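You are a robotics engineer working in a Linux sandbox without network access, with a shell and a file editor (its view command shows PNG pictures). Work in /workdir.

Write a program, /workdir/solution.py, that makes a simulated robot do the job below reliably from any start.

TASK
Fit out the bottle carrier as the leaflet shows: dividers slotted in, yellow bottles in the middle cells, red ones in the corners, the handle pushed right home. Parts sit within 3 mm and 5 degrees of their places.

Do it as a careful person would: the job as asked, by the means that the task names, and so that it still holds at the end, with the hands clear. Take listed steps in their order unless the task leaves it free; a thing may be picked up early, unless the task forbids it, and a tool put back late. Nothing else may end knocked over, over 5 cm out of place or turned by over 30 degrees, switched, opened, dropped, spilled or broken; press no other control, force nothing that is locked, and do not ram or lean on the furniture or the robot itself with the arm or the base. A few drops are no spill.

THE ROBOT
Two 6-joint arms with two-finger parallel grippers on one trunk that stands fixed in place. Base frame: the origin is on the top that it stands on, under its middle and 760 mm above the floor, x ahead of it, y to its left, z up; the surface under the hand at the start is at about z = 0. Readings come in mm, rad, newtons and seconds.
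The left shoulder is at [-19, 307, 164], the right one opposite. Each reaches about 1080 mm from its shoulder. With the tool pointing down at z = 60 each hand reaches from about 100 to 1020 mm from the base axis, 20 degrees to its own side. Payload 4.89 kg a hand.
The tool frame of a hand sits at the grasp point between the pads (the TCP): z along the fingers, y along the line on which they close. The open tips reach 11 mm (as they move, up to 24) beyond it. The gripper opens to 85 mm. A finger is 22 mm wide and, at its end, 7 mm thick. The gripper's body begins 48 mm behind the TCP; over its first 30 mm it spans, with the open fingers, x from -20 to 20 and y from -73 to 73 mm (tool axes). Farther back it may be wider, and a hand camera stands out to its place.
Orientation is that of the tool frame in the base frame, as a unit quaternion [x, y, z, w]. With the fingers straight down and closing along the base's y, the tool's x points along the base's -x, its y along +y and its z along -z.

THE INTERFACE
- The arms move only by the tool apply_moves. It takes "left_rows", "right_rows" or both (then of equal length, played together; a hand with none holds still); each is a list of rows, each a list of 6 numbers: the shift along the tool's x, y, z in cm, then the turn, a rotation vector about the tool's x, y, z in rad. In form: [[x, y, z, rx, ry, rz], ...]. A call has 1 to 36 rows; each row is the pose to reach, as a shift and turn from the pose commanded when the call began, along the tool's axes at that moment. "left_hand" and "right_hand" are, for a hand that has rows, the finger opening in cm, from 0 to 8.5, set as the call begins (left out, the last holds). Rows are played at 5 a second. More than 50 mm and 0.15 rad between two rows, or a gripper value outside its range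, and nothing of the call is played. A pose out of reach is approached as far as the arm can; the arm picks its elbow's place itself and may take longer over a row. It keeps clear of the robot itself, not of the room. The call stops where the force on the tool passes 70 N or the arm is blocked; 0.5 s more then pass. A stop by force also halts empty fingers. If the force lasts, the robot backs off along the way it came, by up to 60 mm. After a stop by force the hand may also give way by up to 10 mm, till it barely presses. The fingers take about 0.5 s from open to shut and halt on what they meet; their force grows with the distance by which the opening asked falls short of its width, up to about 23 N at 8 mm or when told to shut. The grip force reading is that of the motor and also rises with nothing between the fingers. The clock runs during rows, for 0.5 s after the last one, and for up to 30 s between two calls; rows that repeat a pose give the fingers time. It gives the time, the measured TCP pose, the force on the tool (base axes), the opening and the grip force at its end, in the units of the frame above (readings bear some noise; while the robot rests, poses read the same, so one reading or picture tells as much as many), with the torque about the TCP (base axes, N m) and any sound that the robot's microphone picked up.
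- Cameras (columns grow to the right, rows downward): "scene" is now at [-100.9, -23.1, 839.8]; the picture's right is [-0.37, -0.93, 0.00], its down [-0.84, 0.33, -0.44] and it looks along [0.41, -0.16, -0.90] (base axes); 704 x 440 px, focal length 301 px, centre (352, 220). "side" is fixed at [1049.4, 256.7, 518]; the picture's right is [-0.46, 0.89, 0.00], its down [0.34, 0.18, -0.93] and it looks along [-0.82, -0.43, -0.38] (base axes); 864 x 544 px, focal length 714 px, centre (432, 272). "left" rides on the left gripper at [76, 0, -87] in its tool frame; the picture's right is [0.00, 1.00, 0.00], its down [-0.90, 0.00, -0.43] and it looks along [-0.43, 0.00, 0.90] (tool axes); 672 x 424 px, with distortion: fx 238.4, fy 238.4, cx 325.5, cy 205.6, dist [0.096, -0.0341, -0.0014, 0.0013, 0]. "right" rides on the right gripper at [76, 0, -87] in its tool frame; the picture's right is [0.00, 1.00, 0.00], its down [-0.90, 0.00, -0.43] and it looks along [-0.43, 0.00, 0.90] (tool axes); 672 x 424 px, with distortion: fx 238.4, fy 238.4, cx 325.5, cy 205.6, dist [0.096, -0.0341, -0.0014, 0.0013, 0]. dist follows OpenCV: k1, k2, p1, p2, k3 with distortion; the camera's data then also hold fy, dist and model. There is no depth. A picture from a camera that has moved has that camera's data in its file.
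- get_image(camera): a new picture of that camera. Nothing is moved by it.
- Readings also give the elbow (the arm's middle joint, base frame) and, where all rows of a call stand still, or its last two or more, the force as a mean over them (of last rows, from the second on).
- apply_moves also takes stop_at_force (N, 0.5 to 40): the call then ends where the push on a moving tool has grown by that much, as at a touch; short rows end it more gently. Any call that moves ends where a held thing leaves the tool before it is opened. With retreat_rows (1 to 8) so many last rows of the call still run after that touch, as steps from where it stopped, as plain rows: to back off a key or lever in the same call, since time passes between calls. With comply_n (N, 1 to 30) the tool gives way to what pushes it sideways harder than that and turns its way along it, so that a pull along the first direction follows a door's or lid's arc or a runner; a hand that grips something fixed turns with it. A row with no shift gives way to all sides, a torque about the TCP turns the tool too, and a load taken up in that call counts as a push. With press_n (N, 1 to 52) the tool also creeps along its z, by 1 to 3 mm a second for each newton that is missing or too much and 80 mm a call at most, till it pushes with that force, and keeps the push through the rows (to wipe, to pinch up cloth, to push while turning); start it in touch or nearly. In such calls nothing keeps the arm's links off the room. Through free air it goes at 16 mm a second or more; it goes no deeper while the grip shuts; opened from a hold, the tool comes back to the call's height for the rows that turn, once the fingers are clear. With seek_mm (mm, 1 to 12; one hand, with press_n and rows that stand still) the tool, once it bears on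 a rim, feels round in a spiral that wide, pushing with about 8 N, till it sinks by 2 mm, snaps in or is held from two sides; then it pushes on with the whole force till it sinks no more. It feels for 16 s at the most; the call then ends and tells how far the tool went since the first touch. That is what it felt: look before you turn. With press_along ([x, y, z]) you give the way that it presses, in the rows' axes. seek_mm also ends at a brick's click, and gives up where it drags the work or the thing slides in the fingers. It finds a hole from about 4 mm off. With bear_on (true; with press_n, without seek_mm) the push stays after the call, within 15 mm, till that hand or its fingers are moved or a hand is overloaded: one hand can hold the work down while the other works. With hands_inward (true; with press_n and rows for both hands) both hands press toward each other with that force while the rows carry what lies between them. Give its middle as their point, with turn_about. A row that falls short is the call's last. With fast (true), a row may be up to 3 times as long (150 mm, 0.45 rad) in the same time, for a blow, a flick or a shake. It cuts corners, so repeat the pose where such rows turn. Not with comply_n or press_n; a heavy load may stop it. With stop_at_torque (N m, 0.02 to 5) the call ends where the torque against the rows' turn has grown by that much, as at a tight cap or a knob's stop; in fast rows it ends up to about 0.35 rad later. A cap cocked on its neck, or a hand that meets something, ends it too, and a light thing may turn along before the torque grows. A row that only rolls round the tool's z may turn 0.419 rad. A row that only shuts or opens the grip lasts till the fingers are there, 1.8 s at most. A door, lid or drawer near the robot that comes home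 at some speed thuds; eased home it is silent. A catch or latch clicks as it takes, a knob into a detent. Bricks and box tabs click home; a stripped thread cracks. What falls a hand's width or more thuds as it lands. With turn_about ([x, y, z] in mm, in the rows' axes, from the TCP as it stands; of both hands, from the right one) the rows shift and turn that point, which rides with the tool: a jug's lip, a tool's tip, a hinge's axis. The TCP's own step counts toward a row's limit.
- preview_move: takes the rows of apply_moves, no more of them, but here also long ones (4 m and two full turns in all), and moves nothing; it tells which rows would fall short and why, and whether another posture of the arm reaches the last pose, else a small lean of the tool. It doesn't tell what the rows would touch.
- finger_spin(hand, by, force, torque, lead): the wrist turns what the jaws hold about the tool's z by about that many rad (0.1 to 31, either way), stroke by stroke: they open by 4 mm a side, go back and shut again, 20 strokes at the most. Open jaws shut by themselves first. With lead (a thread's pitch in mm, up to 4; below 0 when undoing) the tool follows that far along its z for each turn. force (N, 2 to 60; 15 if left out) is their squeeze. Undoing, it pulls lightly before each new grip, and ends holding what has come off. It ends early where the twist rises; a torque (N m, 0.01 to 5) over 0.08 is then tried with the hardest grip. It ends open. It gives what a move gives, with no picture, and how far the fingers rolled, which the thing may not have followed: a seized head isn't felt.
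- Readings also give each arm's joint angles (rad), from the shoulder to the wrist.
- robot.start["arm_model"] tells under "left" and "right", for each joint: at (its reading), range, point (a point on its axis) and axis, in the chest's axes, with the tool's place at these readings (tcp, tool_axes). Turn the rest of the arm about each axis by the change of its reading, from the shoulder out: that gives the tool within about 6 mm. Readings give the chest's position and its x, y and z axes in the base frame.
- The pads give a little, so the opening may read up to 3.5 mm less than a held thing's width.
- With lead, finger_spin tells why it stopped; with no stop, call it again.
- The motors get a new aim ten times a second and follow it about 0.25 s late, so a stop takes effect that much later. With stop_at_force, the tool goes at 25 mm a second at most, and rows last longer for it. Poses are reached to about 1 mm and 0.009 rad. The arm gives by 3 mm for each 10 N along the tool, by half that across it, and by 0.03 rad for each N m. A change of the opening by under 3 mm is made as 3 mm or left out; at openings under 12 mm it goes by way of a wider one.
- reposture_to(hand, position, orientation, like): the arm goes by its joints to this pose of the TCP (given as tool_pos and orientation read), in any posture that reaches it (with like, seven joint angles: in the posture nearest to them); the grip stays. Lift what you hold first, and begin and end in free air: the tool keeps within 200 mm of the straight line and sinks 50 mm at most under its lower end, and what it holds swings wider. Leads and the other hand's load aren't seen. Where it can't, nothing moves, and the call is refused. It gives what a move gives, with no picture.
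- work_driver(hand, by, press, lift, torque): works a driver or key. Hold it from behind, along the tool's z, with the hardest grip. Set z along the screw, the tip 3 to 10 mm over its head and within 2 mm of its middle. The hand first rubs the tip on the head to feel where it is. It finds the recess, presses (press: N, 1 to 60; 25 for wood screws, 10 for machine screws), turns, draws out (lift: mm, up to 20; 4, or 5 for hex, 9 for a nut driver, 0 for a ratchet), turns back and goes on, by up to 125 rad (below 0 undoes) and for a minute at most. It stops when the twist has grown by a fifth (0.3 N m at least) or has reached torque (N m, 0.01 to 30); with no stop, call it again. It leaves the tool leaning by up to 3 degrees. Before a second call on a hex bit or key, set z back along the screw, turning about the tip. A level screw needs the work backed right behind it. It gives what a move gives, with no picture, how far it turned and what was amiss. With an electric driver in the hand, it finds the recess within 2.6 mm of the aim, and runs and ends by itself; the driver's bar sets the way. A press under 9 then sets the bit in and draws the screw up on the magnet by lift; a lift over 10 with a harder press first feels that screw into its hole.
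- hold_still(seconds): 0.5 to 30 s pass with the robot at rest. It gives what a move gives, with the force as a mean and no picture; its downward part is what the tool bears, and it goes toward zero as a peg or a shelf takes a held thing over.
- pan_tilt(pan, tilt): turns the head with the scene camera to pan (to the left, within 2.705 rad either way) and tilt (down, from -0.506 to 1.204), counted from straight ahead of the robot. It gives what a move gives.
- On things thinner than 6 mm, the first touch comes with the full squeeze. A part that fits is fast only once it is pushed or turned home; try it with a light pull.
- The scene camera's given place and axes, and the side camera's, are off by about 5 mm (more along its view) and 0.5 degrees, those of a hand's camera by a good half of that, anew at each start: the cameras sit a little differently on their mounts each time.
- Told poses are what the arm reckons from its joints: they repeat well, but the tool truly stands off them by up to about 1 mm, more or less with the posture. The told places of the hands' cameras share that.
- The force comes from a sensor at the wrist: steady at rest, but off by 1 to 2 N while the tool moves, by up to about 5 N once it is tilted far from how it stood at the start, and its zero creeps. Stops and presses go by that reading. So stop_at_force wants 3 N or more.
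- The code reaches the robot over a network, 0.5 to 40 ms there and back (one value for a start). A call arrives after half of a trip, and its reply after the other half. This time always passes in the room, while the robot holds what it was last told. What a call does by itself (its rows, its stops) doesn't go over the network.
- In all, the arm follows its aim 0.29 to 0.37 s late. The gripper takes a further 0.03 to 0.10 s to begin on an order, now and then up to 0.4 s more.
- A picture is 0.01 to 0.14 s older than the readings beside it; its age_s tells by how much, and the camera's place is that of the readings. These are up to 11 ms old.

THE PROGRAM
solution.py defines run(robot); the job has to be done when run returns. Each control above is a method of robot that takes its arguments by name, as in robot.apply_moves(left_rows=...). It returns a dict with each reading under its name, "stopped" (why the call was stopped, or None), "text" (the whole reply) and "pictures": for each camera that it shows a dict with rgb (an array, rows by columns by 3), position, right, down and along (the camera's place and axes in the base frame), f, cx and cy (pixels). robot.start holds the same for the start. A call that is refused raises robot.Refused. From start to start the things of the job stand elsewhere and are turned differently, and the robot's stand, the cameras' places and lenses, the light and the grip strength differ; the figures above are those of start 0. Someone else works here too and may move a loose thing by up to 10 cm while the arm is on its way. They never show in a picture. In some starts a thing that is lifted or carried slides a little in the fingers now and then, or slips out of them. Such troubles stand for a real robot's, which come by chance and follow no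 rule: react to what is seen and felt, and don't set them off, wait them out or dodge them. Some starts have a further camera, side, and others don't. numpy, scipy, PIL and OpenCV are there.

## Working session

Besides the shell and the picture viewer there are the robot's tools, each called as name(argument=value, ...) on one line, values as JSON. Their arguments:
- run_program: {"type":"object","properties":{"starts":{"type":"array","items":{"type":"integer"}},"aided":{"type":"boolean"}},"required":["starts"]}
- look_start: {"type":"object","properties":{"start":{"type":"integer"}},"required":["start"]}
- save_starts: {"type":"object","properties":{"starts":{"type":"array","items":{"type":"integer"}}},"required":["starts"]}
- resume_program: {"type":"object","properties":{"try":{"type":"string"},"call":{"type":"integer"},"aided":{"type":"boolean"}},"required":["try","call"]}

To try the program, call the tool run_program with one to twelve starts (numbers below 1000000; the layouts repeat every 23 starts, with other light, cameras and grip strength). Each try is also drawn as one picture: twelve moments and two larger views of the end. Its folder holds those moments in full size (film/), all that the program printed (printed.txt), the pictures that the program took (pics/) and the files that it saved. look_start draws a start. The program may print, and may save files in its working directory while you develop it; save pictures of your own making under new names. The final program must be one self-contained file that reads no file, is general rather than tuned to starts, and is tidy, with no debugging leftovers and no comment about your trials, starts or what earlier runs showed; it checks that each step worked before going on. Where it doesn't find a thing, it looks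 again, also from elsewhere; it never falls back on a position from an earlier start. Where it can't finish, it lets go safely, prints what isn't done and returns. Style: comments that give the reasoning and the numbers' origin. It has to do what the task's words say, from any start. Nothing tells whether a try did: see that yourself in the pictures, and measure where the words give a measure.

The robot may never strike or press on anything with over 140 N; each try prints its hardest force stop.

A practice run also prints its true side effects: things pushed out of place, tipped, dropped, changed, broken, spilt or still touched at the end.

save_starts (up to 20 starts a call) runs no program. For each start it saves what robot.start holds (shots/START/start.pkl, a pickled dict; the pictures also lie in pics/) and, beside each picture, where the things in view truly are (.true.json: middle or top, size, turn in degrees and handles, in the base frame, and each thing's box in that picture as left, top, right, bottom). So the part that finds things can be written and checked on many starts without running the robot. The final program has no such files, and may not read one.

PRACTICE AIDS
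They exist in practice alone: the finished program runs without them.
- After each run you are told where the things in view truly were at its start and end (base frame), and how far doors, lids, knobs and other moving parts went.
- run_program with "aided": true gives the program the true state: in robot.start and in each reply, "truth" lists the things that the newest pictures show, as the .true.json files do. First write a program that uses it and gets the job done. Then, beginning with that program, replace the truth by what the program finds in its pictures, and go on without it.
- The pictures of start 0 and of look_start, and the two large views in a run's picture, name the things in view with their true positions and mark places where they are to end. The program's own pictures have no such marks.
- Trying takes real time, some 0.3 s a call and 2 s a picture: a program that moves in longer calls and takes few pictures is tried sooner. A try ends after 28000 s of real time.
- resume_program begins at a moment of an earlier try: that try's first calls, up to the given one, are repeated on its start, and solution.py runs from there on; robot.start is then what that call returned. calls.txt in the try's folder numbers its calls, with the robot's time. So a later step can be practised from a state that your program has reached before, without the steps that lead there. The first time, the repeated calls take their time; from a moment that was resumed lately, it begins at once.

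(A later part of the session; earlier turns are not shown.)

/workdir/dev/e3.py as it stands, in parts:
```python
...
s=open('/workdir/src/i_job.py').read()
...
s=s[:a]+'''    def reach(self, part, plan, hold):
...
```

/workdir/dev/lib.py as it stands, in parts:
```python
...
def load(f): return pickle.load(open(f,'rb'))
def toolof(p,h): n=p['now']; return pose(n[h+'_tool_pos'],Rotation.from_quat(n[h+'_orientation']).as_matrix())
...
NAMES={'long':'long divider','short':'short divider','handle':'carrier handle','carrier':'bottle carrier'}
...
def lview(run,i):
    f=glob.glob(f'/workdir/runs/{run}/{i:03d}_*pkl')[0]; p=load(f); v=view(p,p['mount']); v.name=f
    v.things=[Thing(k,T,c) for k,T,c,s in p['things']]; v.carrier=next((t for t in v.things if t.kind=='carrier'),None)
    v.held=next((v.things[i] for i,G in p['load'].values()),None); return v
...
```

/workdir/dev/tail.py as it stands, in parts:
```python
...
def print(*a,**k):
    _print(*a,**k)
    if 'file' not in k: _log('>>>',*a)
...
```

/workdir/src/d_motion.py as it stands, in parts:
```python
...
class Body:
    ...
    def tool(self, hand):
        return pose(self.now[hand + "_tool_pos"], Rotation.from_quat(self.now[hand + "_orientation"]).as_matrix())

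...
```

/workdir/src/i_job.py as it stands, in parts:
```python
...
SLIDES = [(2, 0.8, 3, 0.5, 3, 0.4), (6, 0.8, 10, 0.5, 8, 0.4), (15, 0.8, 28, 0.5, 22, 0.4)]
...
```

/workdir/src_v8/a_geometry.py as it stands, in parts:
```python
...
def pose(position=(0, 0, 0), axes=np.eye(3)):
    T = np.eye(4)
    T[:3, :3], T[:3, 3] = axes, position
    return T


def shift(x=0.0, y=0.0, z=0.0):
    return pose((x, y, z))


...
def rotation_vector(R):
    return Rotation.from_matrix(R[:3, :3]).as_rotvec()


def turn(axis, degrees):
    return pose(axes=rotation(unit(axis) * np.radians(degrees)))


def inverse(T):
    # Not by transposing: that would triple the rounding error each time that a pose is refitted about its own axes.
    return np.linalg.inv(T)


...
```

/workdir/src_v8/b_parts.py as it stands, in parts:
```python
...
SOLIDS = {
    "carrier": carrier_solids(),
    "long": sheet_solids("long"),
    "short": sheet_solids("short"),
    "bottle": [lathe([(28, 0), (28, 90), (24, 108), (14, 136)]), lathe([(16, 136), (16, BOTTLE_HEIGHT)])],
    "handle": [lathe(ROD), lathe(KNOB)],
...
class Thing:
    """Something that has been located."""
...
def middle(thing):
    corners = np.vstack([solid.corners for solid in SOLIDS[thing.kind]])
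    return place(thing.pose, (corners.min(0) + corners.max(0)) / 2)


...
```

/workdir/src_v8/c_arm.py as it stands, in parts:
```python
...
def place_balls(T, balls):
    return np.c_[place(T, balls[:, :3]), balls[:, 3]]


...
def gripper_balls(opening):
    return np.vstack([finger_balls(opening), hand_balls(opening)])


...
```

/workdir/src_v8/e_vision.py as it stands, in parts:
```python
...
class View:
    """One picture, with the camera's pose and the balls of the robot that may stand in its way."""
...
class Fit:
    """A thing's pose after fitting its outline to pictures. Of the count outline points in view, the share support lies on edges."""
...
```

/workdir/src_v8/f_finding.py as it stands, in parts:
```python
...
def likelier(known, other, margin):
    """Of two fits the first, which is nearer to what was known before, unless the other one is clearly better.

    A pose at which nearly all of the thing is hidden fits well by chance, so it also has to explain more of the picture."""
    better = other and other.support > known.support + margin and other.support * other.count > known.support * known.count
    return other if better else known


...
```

```bash
cd /workdir/dev; sed -n '/STEP (.long/,/KNOWN/p' ../runs/038_start98/log.txt | grep -v "fit carrier\|fit short" | cut -c1-190 | head -50; grep -h "measure_load" ../runs/04*/log.txt ../runs/03[5-9]*/log.txt | grep -v bottle | python -c "
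import sys,re,numpy as np
for l in sys.stdin:
    m=re.match(r'\s+fit (\w+) s([\d.]+) n(\d+) \[(.*?)\].*ERR\[(.*?)\]',l)
    if m and float(m[2])>.6 and np.linalg.norm(eval(m[5]))<2.5 and np.linalg.norm(eval(m[4])[:3])>5: print(m[1],m[2],m[4])
"
```

```text
=== STEP ('long', None) [0.0, 0.0, 8.0]
CHOSE long [377.0, 159.0, 52.0] 7.5 ('left', [0.0, 0.0, 74.0], 'lean', 15.0) cpu 18
  l t82.2 n16 f p[377.1, 159.3, 267.8] F[0.5, -0.5, 1.2] M[0.03, 0.1, 0.0] w34.8 travel<reach<take 
PIC 012_review left review<reach<take cpu 18
      fit long s0.69 n66 [0.5, 0.6, -0.0, -0.1] sd[0.21, 0.29, 0.47, 0.33] ERR[0.0, 0.7, 0.1] tilt 0/0.0 dyaw 0.0 fit
      fit long s0.73 n66 [0.6, 1.0, 0.0, -0.0] sd[0.23, 0.31, 0.46, 0.31] ERR[-0.3, 0.8, 0.1] tilt 0/0.0 dyaw 0.1 fit
  l t88.8 n9 f8.0 p[376.4, 160.0, 143.5] F[0.6, -0.9, 1.6] M[0.09, 0.11, 0.02] w34.8 reach<take<_step 
PIC 013_review left review<reach<take cpu 18
      fit long s0.80 n64 [0.2, 0.2, 0.1, 0.0] sd[0.13, 0.19, 0.27, 0.2] ERR[-0.2, 1.0, 0.2] tilt 0/0.0 dyaw 0.1 fit
      fit long s0.80 n64 [0.3, 0.3, 0.1, 0.0] sd[0.13, 0.21, 0.27, 0.2] ERR[-0.3, 1.0, 0.2] tilt 0/0.0 dyaw 0.1 fit
  l t92.7 n8 f8.0 p[375.6, 160.1, 89.1] F[0.3, -1.2, 0.9] M[0.14, 0.06, -0.01] w34.8 reach<take<_step 
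  l t94.3 n4 f p[375.6, 160.1, 89.1] F[0.1, -1.4, 1.3] M[0.16, 0.01, 0.01] w6.1 grip<shut<take 
  l t96.4 n7 f p[375.7, 159.4, 127.8] F[0.2, -1.0, 0.3] M[0.12, 0.04, -0.02] w6.1 take<_step 
  l t110.1 n17 f20.0 p[350.6, -116.4, 167.6] F[0.5, -0.5, 0.3] M[0.03, 0.09, -0.02] w6.4 travel<carry<arrive 
PIC 014_sight left sight<arrive<_step cpu 18
      fit long s0.06 n52 [0.0, -0.1, 0.0, 0.0, 0.0, -0.0] sd[0.49, 0.21, 0.71, 0.17, 0.85, 0.13] ERR[-5.5, -26.3, 21.1] tilt 6/0.0 dyaw -1.1 measure_load
      fit long s0.32 n50 [-3.4, -0.0, -9.3, -0.0, -0.3, 0.0] sd[0.7, 0.2, 0.79, 0.17, 0.89, 0.13] ERR[-7.4, -31.8, 29.3] tilt 6/0.3 dyaw -1.1 measure_load
      fit long s0.21 n48 [-12.7, -0.0, -17.4, -0.0, 17.9, -0.0] sd[0.6, 0.21, 0.54, 0.17, 0.4, 0.13] ERR[-8.1, -33.7, 35.3] tilt 6/17.9 dyaw -1.1 measure_load
  l t116.9 n9 f6 p[225.1, -117.8, 168.1] F[3.3, -1.9, 1.8] M[-0.13, -0.02, 0.19] w6.7 leg<advance<_step 
PIC 015_sight left sight<leg<advance cpu 19
      fit long s0.06 n55 [-0.1, 0.0, -0.1, 0.0, 0.0, -0.0] sd[0.43, 0.22, 0.81, 0.17, 0.83, 0.13] ERR[-18.9, -23.1, 18.7] tilt 15/0.3 dyaw 1.3 measure_load
      fit long s0.33 n47 [-2.6, -0.0, -12.5, -0.0, -3.0, 0.0] sd[0.64, 0.21, 0.71, 0.17, 0.92, 0.13] ERR[-21.5, -29.7, 30.2] tilt 15/3.3 dyaw 1.3 measure_load
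      fit long s0.29 n50 [-11.8, -0.0, -16.8, -0.0, 20.0, 0.0] sd[0.54, 0.2, 0.5, 0.17, 0.35, 0.13] ERR[-20.9, -28.3, 32.8] tilt 15/19.7 dyaw 1.3 measure_load
      discover carrier 1 (0.58, 174, [166.3, -99.7, 110.1])
  l t123.4 n6 f20.0 p[349.1, -119.0, 166.8] F[0.2, -0.4, 0.8] M[-0.02, 0.04, -0.02] w6.4 advance<_step 
>>> The long divider: the carrier has been moved. Looking again.
  l t126.3 n11 f p[348.9, -118.8, 311.9] F[0.7, -0.6, -0.1] M[0.06, 0.12, -0.01] w6.4 let_go<_step 
  l t145.9 n22 f20.0 p[376.3, 159.0, 132.3] F[0.0, -1.0, 12.4] M[0.23, 0.06, 0.0] w6.4 travel<carry<set_down 
PIC 016_set_down left set_down<let_go<_step cpu 19
      fit long s0.06 n55 [0.0, -0.0, 0.0, -0.0, 0.0, 0.0] sd[0.54, 0.2, 0.86, 0.17, 0.94, 0.13] ERR[-5.7, -27.9, 19.8] tilt 7/0.2 dyaw 1.0 measure_load
      fit long s0.33 n47 [-3.0, -0.0, -11.5, -0.0, -3.2, 0.0] sd[0.69, 0.23, 0.76, 0.17, 0.96, 0.13] ERR[-6.0, -35.4, 30.3] tilt 7/3.0 dyaw 1.0 measure_load
      fit long s0.26 n50 [-9.7, 0.1, -18.0, 0.0, 20.9, 0.0] sd[3.0, 0.24, 2.68, 0.17, 1.46, 0.13] ERR[-5.8, -31.5, 35.9] tilt 7/21.1 dyaw 1.0 measure_load
  l t147.7 n7 f8.0 p[376.5, 159.3, 132.4] F[0.4, -1.9, 3.2] M[0.02, 0.05, -0.01] w6.4 set_down<let_go<_step stopped in row 5 (left hand): TOUCH
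  l t149.3 n4 f p[375.3, 160.5, 132.0] F[0.5, -1.5, 1.6] M[0.17, 0.07, 0.0] w15.9 grip<release<set_down 
  l t151.8 n9 f p[375.7, 147.6, 190.5] F[0.7, -1.0, 1.0] M[0.11, 0.09, -0.02] w15.9 set_down<let_go<_step 
  l t153.9 n7 f p[375.4, 147.5, 268.1] F[0.1, -1.1, 1.0] M[0.12, 0.02, -0.03] w15.9 rise<set_down<let_go 
  l t155.9 n7 f p[376.3, 147.0, 419.7] F[0.4, -0.6, 0.5] M[0.07, 0.05, -0.03] w15.9 look_down<survey<_step 
  l t160.4 n19 f p[401.4, 284.8, 730.0] F[0.8, 0.1, -0.5] M[-0.02, -0.05, -0.09] w15.9 travel<park<look_down 
PIC 017_look_down scene look_down<survey<_step cpu 20
  r t165.2 n15 f p[379.4, -278.7, 340.4] F[-0.8, -0.5, 0.7] M[-0.01, -0.12, -0.05] w85.3 travel<survey<_step 
PIC 018_survey right survey<_step cpu 20
  r t167.2 n6 f p[360.2, -399.1, 339.6] F[-0.8, -0.1, 0.1] M[-0.06, -0.07, -0.03] w85.3 travel<survey<_step 
PIC 019_survey right survey<_step cpu 20
  r t170.9 n15 f p[399.8, -285.3, 729.3] F[-1.7, -0.4, -0.9] M[0.13, -0.2, 0.14] w85.3 travel<park<travel 
  l t174.6 n15 f p[380.6, 80.0, 339.8] F[-0.5, -0.7, 0.7] M[0.08, -0.1, -0.02] w15.9 travel<survey<_step 
PIC 020_survey left survey<_step cpu 20
  l t176.4 n6 f p[359.9, 200.0, 339.9] F[0.0, -0.7, 0.0] M[0.09, -0.01, -0.03] w15.9 travel<survey<_step 
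PIC 021_survey left survey<_step cpu 20
      discover bottle 5 (np.float64(0.82), 514, [222.4, -498.3, 96.3])
      discover bottle 5 (np.float64(0.64), 545, [223.1, -409.0, 96.4])
short 0.81 -11.7, 0.2, 13.9, -0.1, 0.0, 0.1
long 0.72 -1.4, 0.1, 6.0, 0.0, 0.6, -0.0
short 0.78 -1.3, -0.1, 5.3, 0.0, -2.8, -0.0
```

```bash
cd /workdir/dev; cat > t_far.py <<'E'
from lib import *
import re,json,time
FAR=[shift(x,0,z)@turn(Y,a) for x in range(-24,25,12) for z in (0,16,32) for a in (-15,0,15)]
def both(v,part,things,tool):
    pads=tool@shift(0,0,8); oth=[t for t in things if t is not part]
    best=likelier(Fit([v],part,oth,SLIDES[0],pads,search=False),Fit([v],part,oth,SLIDES[1],pads),.05)
    old=likelier(best,Fit([v],part,oth,(15,.8,28,.5,22,.4),pads),.08)
    fits=[Fit([v],Thing(part.kind,pads@T@inverse(pads)@part.pose),oth,SLIDES[1],pads) for T in FAR]
    far=max(fits,key=lambda f:f.support*f.count)
    return best,old,likelier(best,far,.08),far,pads
def show(name,part,res,truth):
    out=[]
    for q in res[:4]:
        d=inverse(res[4])@q.pose@inverse(part.pose)@res[4]
        ts=[t for t in truth or [] if t['name']==NAMES[part.kind]]
        e=min((np.linalg.norm(middle(Thing(part.kind,q.pose))-t['centre']) for t in ts),default=-1)
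        out.append(f"s{q.support:.2f} n{q.count} d({d[0,3]:.0f},{d[2,3]:.0f},{np.degrees(rotation_vector(d))[1]:.0f}) e{e:.1f}")
    print(name,part.kind,' | '.join(out),flush=True)
for f in sorted(glob.glob('/workdir/runs/03[5-9]_*/log.txt')+glob.glob('/workdir/runs/04*/log.txt')):
    cur=[];pic=None;todo=[]
    for l in list(open(f))+['PIC x']:
        if l.startswith('PIC'):
            if len(cur)>=2 and cur[0][0]!='bottle' and max(c[1] for c in cur[:2])<.63: todo.append(pic)
            cur=[]; pic=l.split()[1]
        m=re.match(r'\s+fit (\w+) s([\d.]+) n(\d+) \[(.*?)\].*measure_load',l)
        if m: cur.append((m[1],float(m[2])))
    run=f.split('/')[3]
    for pic in todo:
        v=lview(run,int(pic[:3])); h=next(iter(v.p['load']))
        if any(t.kind not in SOLIDS for t in v.things): continue
        show(run+' '+pic[:3],v.held,both(v,v.held,v.things,toolof(v.p,h)),v.p['truth'])
ref=lview('047_start229',14); P=ref.p
tool0=toolof(P,'left'); cam_in_tool=inverse(tool0)@ref.told; i,G=P['load']['left']
for k in (47,49,52,54,57,59,62):
    f=glob.glob(f'/workdir/runs/046_start229/pics/{k:03d}_left.png')[0]; j=json.load(open(f[:-3]+'json'))
    p=dict(j,rgb=cv2.imread(f)[:,:,::-1].copy())
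    v=View(p,P['mount'],np.zeros((0,4))); tool=v.told@inverse(cam_in_tool)
    b=place_balls(tool,gripper_balls(6.1)); v.blockers=b[np.linalg.norm(b[:,:3]-v.told[:3,3],axis=1)>b[:,3]+30]
    part=Thing('long',tool@inverse(G)); show(f'229 {k}',part,both(v,part,[t for t in ref.things if t is not ref.held],tool),None)
E
timeout 560 python t_far.py
```

```text
036_start100 080 handle s0.70 n126 d(-0,-0,0) e0.8 | s0.70 n126 d(-0,-0,0) e0.8 | s0.70 n126 d(-0,-0,0) e0.8 | s0.70 n126 d(-1,0,0) e1.0
036_start100 088 handle s0.49 n88 d(-1,-0,1) e1.6 | s0.49 n88 d(-1,-0,1) e1.6 | s0.49 n88 d(-1,-0,1) e1.6 | s0.43 n123 d(20,-4,7) e21.7
036_start101 072 handle s0.70 n125 d(-0,-0,1) e1.8 | s0.70 n125 d(-0,-0,1) e1.8 | s0.70 n125 d(-0,-0,1) e1.8 | s0.72 n127 d(-1,1,0) e1.8
036_start113 071 handle s0.70 n124 d(0,1,-1) e2.5 | s0.70 n124 d(0,1,-1) e2.5 | s0.70 n124 d(0,1,-1) e2.5 | s0.70 n126 d(1,2,-2) e1.8
036_start84 018 long s0.56 n51 d(-1,-0,-0) e1.1 | s0.56 n51 d(-1,-0,-0) e1.1 | s0.56 n51 d(-1,-0,-0) e1.1 | s0.52 n60 d(-4,21,13) e23.7
036_start84 079 handle s0.60 n120 d(-0,0,-0) e1.0 | s0.60 n120 d(-0,0,-0) e1.0 | s0.60 n120 d(-0,0,-0) e1.0 | s0.59 n120 d(-0,0,-0) e1.3
036_start84 087 handle s0.59 n73 d(-0,-0,0) e1.5 | s0.59 n73 d(-0,-0,0) e1.5 | s0.59 n73 d(-0,-0,0) e1.5 | s0.37 n124 d(25,11,6) e33.8
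037_start121 017 handle s0.55 n142 d(1,1,-2) e1.5 | s0.55 n142 d(1,1,-2) e1.5 | s0.55 n142 d(1,1,-2) e1.5 | s0.54 n145 d(0,2,-2) e3.1
037_start121 029 handle s0.59 n142 d(1,1,-2) e2.4 | s0.59 n142 d(1,1,-2) e2.4 | s0.59 n142 d(1,1,-2) e2.4 | s0.61 n140 d(1,1,-3) e2.0
037_start121 032 handle s0.56 n105 d(2,1,-8) e2.5 | s0.56 n105 d(2,1,-8) e2.5 | s0.56 n105 d(2,1,-8) e2.5 | s0.62 n98 d(2,-2,-11) e2.3
037_start121 033 handle s0.55 n102 d(0,1,-3) e2.3 | s0.64 n100 d(0,-2,-5) e1.7 | s0.55 n102 d(0,1,-3) e2.3 | s0.55 n102 d(0,1,-3) e2.3
037_start121 034 handle s0.55 n91 d(1,3,-6) e7.2 | s0.55 n91 d(1,3,-6) e7.2 | s0.55 n91 d(1,3,-6) e7.2 | s0.58 n94 d(2,-0,-9) e1.7
037_start121 035 handle s0.19 n90 d(-1,-2,-2) e4.9 | s0.19 n90 d(-1,-2,-2) e4.9 | s0.27 n112 d(12,-6,17) e23.1 | s0.27 n112 d(12,-6,17) e23.1
037_start121 036 handle s0.61 n88 d(-0,-1,-4) e4.1 | s0.61 n88 d(-0,-1,-4) e4.1 | s0.61 n88 d(-0,-1,-4) e4.1 | s0.68 n85 d(0,-5,-7) e1.4
037_start121 040 handle s0.61 n74 d(1,0,-0) e1.1 | s0.61 n74 d(1,0,-0) e1.1 | s0.61 n74 d(1,0,-0) e1.1 | s0.54 n81 d(10,8,-4) e9.8
037_start121 041 handle s0.60 n62 d(0,-0,-0) e1.1 | s0.60 n62 d(0,-0,-0) e1.1 | s0.60 n62 d(0,-0,-0) e1.1 | s0.50 n85 d(7,-12,11) e9.8
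038_start104 014 long s0.60 n52 d(0,-0,-0) e0.3 | s0.60 n52 d(0,-0,-0) e0.3 | s0.69 n48 d(8,-11,10) e16.2 | s0.69 n48 d(8,-11,10) e16.2
038_start104 051 short s0.61 n84 d(1,1,1) e1.2 | s0.61 n84 d(1,1,1) e1.2 | s0.61 n84 d(1,1,1) e1.2 | s0.56 n97 d(1,2,1) e1.4
038_start104 074 short s0.55 n75 d(-1,2,-0) e2.0 | s0.55 n75 d(-1,2,-0) e2.0 | s0.55 n75 d(-1,2,-0) e2.0 | s0.57 n82 d(-0,4,-2) e3.7
038_start104 105 short s0.38 n75 d(0,0,-1) e0.4 | s0.38 n75 d(0,0,-1) e0.4 | s0.38 n75 d(0,0,-1) e0.4 | s0.31 n125 d(11,13,-18) e12.3
038_start104 106 short s0.37 n75 d(-0,1,-1) e0.7 | s0.37 n75 d(-0,1,-1) e0.7 | s0.37 n75 d(-0,1,-1) e0.7 | s0.31 n125 d(11,12,-18) e11.6
038_start98 014 long s0.32 n50 d(-3,-9,-0) e43.9 | s0.32 n50 d(-3,-9,-0) e43.9 | s0.53 n59 d(22,28,-6) e4.3 | s0.53 n59 d(22,28,-6) e4.3
038_start98 015 long s0.33 n47 d(-3,-12,-3) e47.5 | s0.33 n47 d(-3,-12,-3) e47.5 | s0.54 n61 d(21,29,-8) e10.9 | s0.54 n61 d(21,29,-8) e10.9
038_start98 016 long s0.33 n47 d(-3,-11,-3) e46.9 | s0.33 n47 d(-3,-11,-3) e46.9 | s0.53 n65 d(9,44,-6) e22.7 | s0.53 n65 d(9,44,-6) e22.7
042_start102 026 short s0.44 n51 d(-6,-0,-8) e12.5 | s0.81 n47 d(-12,14,0) e0.7 | s0.87 n47 d(-12,14,0) e0.7 | s0.87 n47 d(-12,14,0) e0.7
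042_start103 080 handle s0.58 n125 d(-0,0,-0) e1.7 | s0.58 n125 d(-0,0,-0) e1.7 | s0.58 n125 d(-0,0,-0) e1.7 | s0.61 n126 d(-1,0,0) e2.1
042_start103 086 handle s0.59 n88 d(1,-2,1) e1.1 | s0.59 n88 d(1,-2,1) e1.1 | s0.59 n88 d(1,-2,1) e1.1 | s0.61 n94 d(14,-6,6) e13.6
042_start103 088 handle s0.59 n75 d(0,0,1) e1.8 | s0.59 n75 d(0,0,1) e1.8 | s0.59 n75 d(0,0,1) e1.8 | s0.61 n81 d(-0,-7,7) e2.3
042_start104 014 long s0.52 n48 d(1,2,0) e1.4 | s0.52 n48 d(1,2,0) e1.4 | s0.52 n48 d(1,2,0) e1.4 | s0.52 n48 d(1,2,0) e1.4
042_start104 015 long s0.52 n47 d(0,0,-0) e1.6 | s0.52 n47 d(0,0,-0) e1.6 | s0.52 n47 d(0,0,-0) e1.6 | s0.55 n54 d(1,-4,11) e8.8
042_start104 086 handle s0.55 n89 d(2,-2,1) e1.3 | s0.55 n89 d(2,-2,1) e1.3 | s0.55 n89 d(2,-2,1) e1.3 | s0.50 n104 d(7,-7,6) e6.7
042_start104 087 handle s0.56 n74 d(-0,-0,0) e0.4 | s0.56 n74 d(-0,-0,0) e0.4 | s0.56 n74 d(-0,-0,0) e0.4 | s0.58 n95 d(9,-6,5) e9.3
042_start105 017 long s0.60 n54 d(-0,-1,0) e1.2 | s0.60 n54 d(-0,-1,0) e1.2 | s0.60 n54 d(-0,-1,0) e1.2 | s0.58 n53 d(0,-1,0) e1.7
042_start106 015 long s0.60 n56 d(0,0,-0) e1.5 | s0.60 n56 d(0,0,-0) e1.5 | s0.60 n56 d(0,0,-0) e1.5 | s0.60 n56 d(0,0,-0) e1.6
042_start98 091 handle s0.56 n83 d(-0,-0,-0) e0.6 | s0.56 n83 d(-0,-0,-0) e0.6 | s0.56 n83 d(-0,-0,-0) e0.6 | s0.56 n89 d(14,-5,4) e14.4
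043_start118 074 handle s0.61 n107 d(0,0,0) e1.5 | s0.61 n107 d(0,0,0) e1.5 | s0.61 n107 d(0,0,0) e1.5 | s0.59 n115 d(0,3,2) e3.6
043_start119 081 handle s0.58 n93 d(-0,-0,-0) e0.8 | s0.58 n93 d(-0,-0,-0) e0.8 | s0.58 n93 d(-0,-0,-0) e0.8 | s0.59 n100 d(13,-5,4) e13.1
044_start122 014 long s0.53 n57 d(0,-0,-0) e1.1 | s0.53 n57 d(0,-0,-0) e1.1 | s0.53 n57 d(0,-0,-0) e1.1 | s0.58 n62 d(-0,7,7) e8.1
044_start122 015 long s0.57 n57 d(-0,-0,0) e1.1 | s0.57 n57 d(-0,-0,0) e1.1 | s0.57 n57 d(-0,-0,0) e1.1 | s0.61 n61 d(-1,7,7) e7.3
044_start122 081 handle s0.60 n84 d(0,0,-0) e1.6 | s0.60 n84 d(0,0,-0) e1.6 | s0.60 n84 d(0,0,-0) e1.6 | s0.64 n88 d(-27,-10,11) e27.0
044_start123 016 long s0.62 n53 d(-1,1,-1) e1.5 | s0.62 n53 d(-1,1,-1) e1.5 | s0.62 n53 d(-1,1,-1) e1.5 | s0.62 n53 d(-1,1,-1) e1.5
044_start123 072 handle s0.53 n120 d(-0,0,-0) e1.4 | s0.53 n120 d(-0,0,-0) e1.4 | s0.53 n120 d(-0,0,-0) e1.4 | s0.55 n121 d(-1,-3,3) e5.6
044_start123 076 handle s0.60 n112 d(0,-0,0) e0.7 | s0.60 n112 d(0,-0,0) e0.7 | s0.60 n112 d(0,-0,0) e0.7 | s0.60 n112 d(0,-1,1) e1.0
044_start123 079 handle s0.53 n79 d(-0,-0,-0) e1.1 | s0.53 n79 d(-0,-0,-0) e1.1 | s0.53 n79 d(-0,-0,-0) e1.1 | s0.57 n81 d(-25,-9,11) e24.3
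044_start123 080 handle s0.60 n56 d(-0,0,-0) e1.8 | s0.60 n56 d(-0,0,-0) e1.8 | s0.60 n56 d(-0,0,-0) e1.8 | s0.52 n87 d(7,-11,9) e8.2
044_start126 072 handle s0.62 n115 d(-0,-0,-0) e0.7 | s0.62 n115 d(-0,-0,-0) e0.7 | s0.62 n115 d(-0,-0,-0) e0.7 | s0.63 n116 d(-2,1,-1) e3.2
044_start126 079 handle s0.61 n81 d(1,0,-0) e0.9 | s0.61 n81 d(1,0,-0) e0.9 | s0.61 n81 d(1,0,-0) e0.9 | s0.61 n80 d(1,-0,-0) e1.1
044_start128 073 handle s0.56 n108 d(0,-0,-0) e0.6 | s0.56 n108 d(0,-0,-0) e0.6 | s0.56 n108 d(0,-0,-0) e0.6 | s0.54 n126 d(-0,3,2) e4.1
044_start128 075 handle s0.56 n108 d(0,0,-0) e0.8 | s0.56 n108 d(0,0,-0) e0.8 | s0.56 n108 d(0,0,-0) e0.8 | s0.53 n127 d(0,3,2) e4.0
044_start128 079 handle s0.61 n84 d(0,0,-0) e1.6 | s0.61 n84 d(0,0,-0) e1.6 | s0.61 n84 d(0,0,-0) e1.6 | s0.59 n87 d(-1,0,-0) e0.6
044_start132 089 handle s0.50 n72 d(0,0,-0) e1.4 | s0.50 n72 d(0,0,-0) e1.4 | s0.50 n72 d(0,0,-0) e1.4 | s0.56 n78 d(-14,-8,10) e14.7
047_start229 086 handle s0.61 n81 d(0,0,-0) e0.6 | s0.61 n81 d(0,0,-0) e0.6 | s0.61 n81 d(0,0,-0) e0.6 | s0.58 n85 d(10,0,-0) e9.5
229 47 long s0.44 n48 d(-1,-7,-2) e-1.0 | s0.44 n48 d(-1,-7,-2) e-1.0 | s0.80 n59 d(23,32,-1) e-1.0 | s0.80 n59 d(23,32,-1) e-1.0
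229 49 long s0.40 n50 d(-6,-6,4) e-1.0 | s0.40 n50 d(-6,-6,4) e-1.0 | s0.73 n61 d(21,37,-5) e-1.0 | s0.73 n61 d(21,37,-5) e-1.0
229 52 long s0.46 n50 d(-6,-7,4) e-1.0 | s0.46 n50 d(-6,-7,4) e-1.0 | s0.82 n61 d(21,37,-5) e-1.0 | s0.82 n61 d(21,37,-5) e-1.0
229 54 long s0.45 n50 d(-6,-6,4) e-1.0 | s0.45 n50 d(-6,-6,4) e-1.0 | s0.72 n61 d(21,37,-5) e-1.0 | s0.72 n61 d(21,37,-5) e-1.0
229 57 long s0.49 n50 d(-5,-7,4) e-1.0 | s0.49 n50 d(-5,-7,4) e-1.0 | s0.77 n61 d(21,37,-5) e-1.0 | s0.77 n61 d(21,37,-5) e-1.0
229 59 long s0.42 n50 d(-4,-8,4) e-1.0 | s0.42 n50 d(-4,-8,4) e-1.0 | s0.67 n61 d(20,38,-7) e-1.0 | s0.67 n61 d(20,38,-7) e-1.0
229 62 long s0.54 n49 d(-4,-8,6) e-1.0 | s0.54 n49 d(-4,-8,6) e-1.0 | s0.79 n61 d(20,38,-7) e-1.0 | s0.79 n61 d(20,38,-7) e-1.0
```

```bash
cd /workdir; ls; ls src; wc -l src/*; cat dev/build.py; cat dev/sub.py
```

```text
dev
pics
runs
shots
solution.py
solution_v8.py
src
src_v1
src_v2
src_v3
src_v4
src_v5
src_v6
src_v7
src_v8
start0
a_geometry.py
b_parts.py
c_arm.py
d_motion.py
e_vision.py
f_finding.py
g_scene.py
h_ways.py
i_job.py
   122 src/a_geometry.py
    93 src/b_parts.py
   162 src/c_arm.py
   242 src/d_motion.py
   309 src/e_vision.py
   158 src/f_finding.py
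   194 src/g_scene.py
   191 src/h_ways.py
   438 src/i_job.py
  1909 total
import glob,sys
s='\n\n'.join(open(f).read().rstrip('\n')+'\n' for f in sorted(glob.glob('/workdir/src/[a-z]_*.py')))
for extra in sys.argv[1:]: s+='\n\n'+open(f'/workdir/dev/{extra}.py').read()
open('/workdir/solution.py','w').write(s); compile(s,'solution.py','exec'); print(len(s.split('\n')),'lines')
def sub(f,a,b,n=1):
    f='/workdir/'+f; s=open(f).read(); assert s.count(a)>=1,(f,a); open(f,'w').write(s.replace(a,b,n))
```

```bash
cd /workdir; grep -n "def shows\|def settle\|def leg\|def arrive\|SLIDES\|def push_home" src/*.py
```

```text
src/d_motion.py:180:    def legs(self, hand, start, goals, load, step=45.0, twist=7.5):
src/f_finding.py:23:def shows_colour(view, part, where):
src/i_job.py:7:SLIDES = [(2, 0.8, 3, 0.5, 3, 0.4), (6, 0.8, 10, 0.5, 8, 0.4), (15, 0.8, 28, 0.5, 22, 0.4)]
src/i_job.py:114:            best = likelier(fit(SLIDES[0], pads, search=False), fit(SLIDES[1], pads), 0.05)
src/i_job.py:115:            best = best if plain(best) else likelier(best, fit(SLIDES[2], pads), 0.08)
src/i_job.py:135:    def arrive(self, hand, way):
src/i_job.py:158:    def leg(self, hand, start, goal, home):
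src/i_job.py:345:    def push_home(self, hand):
src/i_job.py:380:    def shows(self, hand, part):
src/i_job.py:395:    def settle(self, hand, kind, colour, seat):
```

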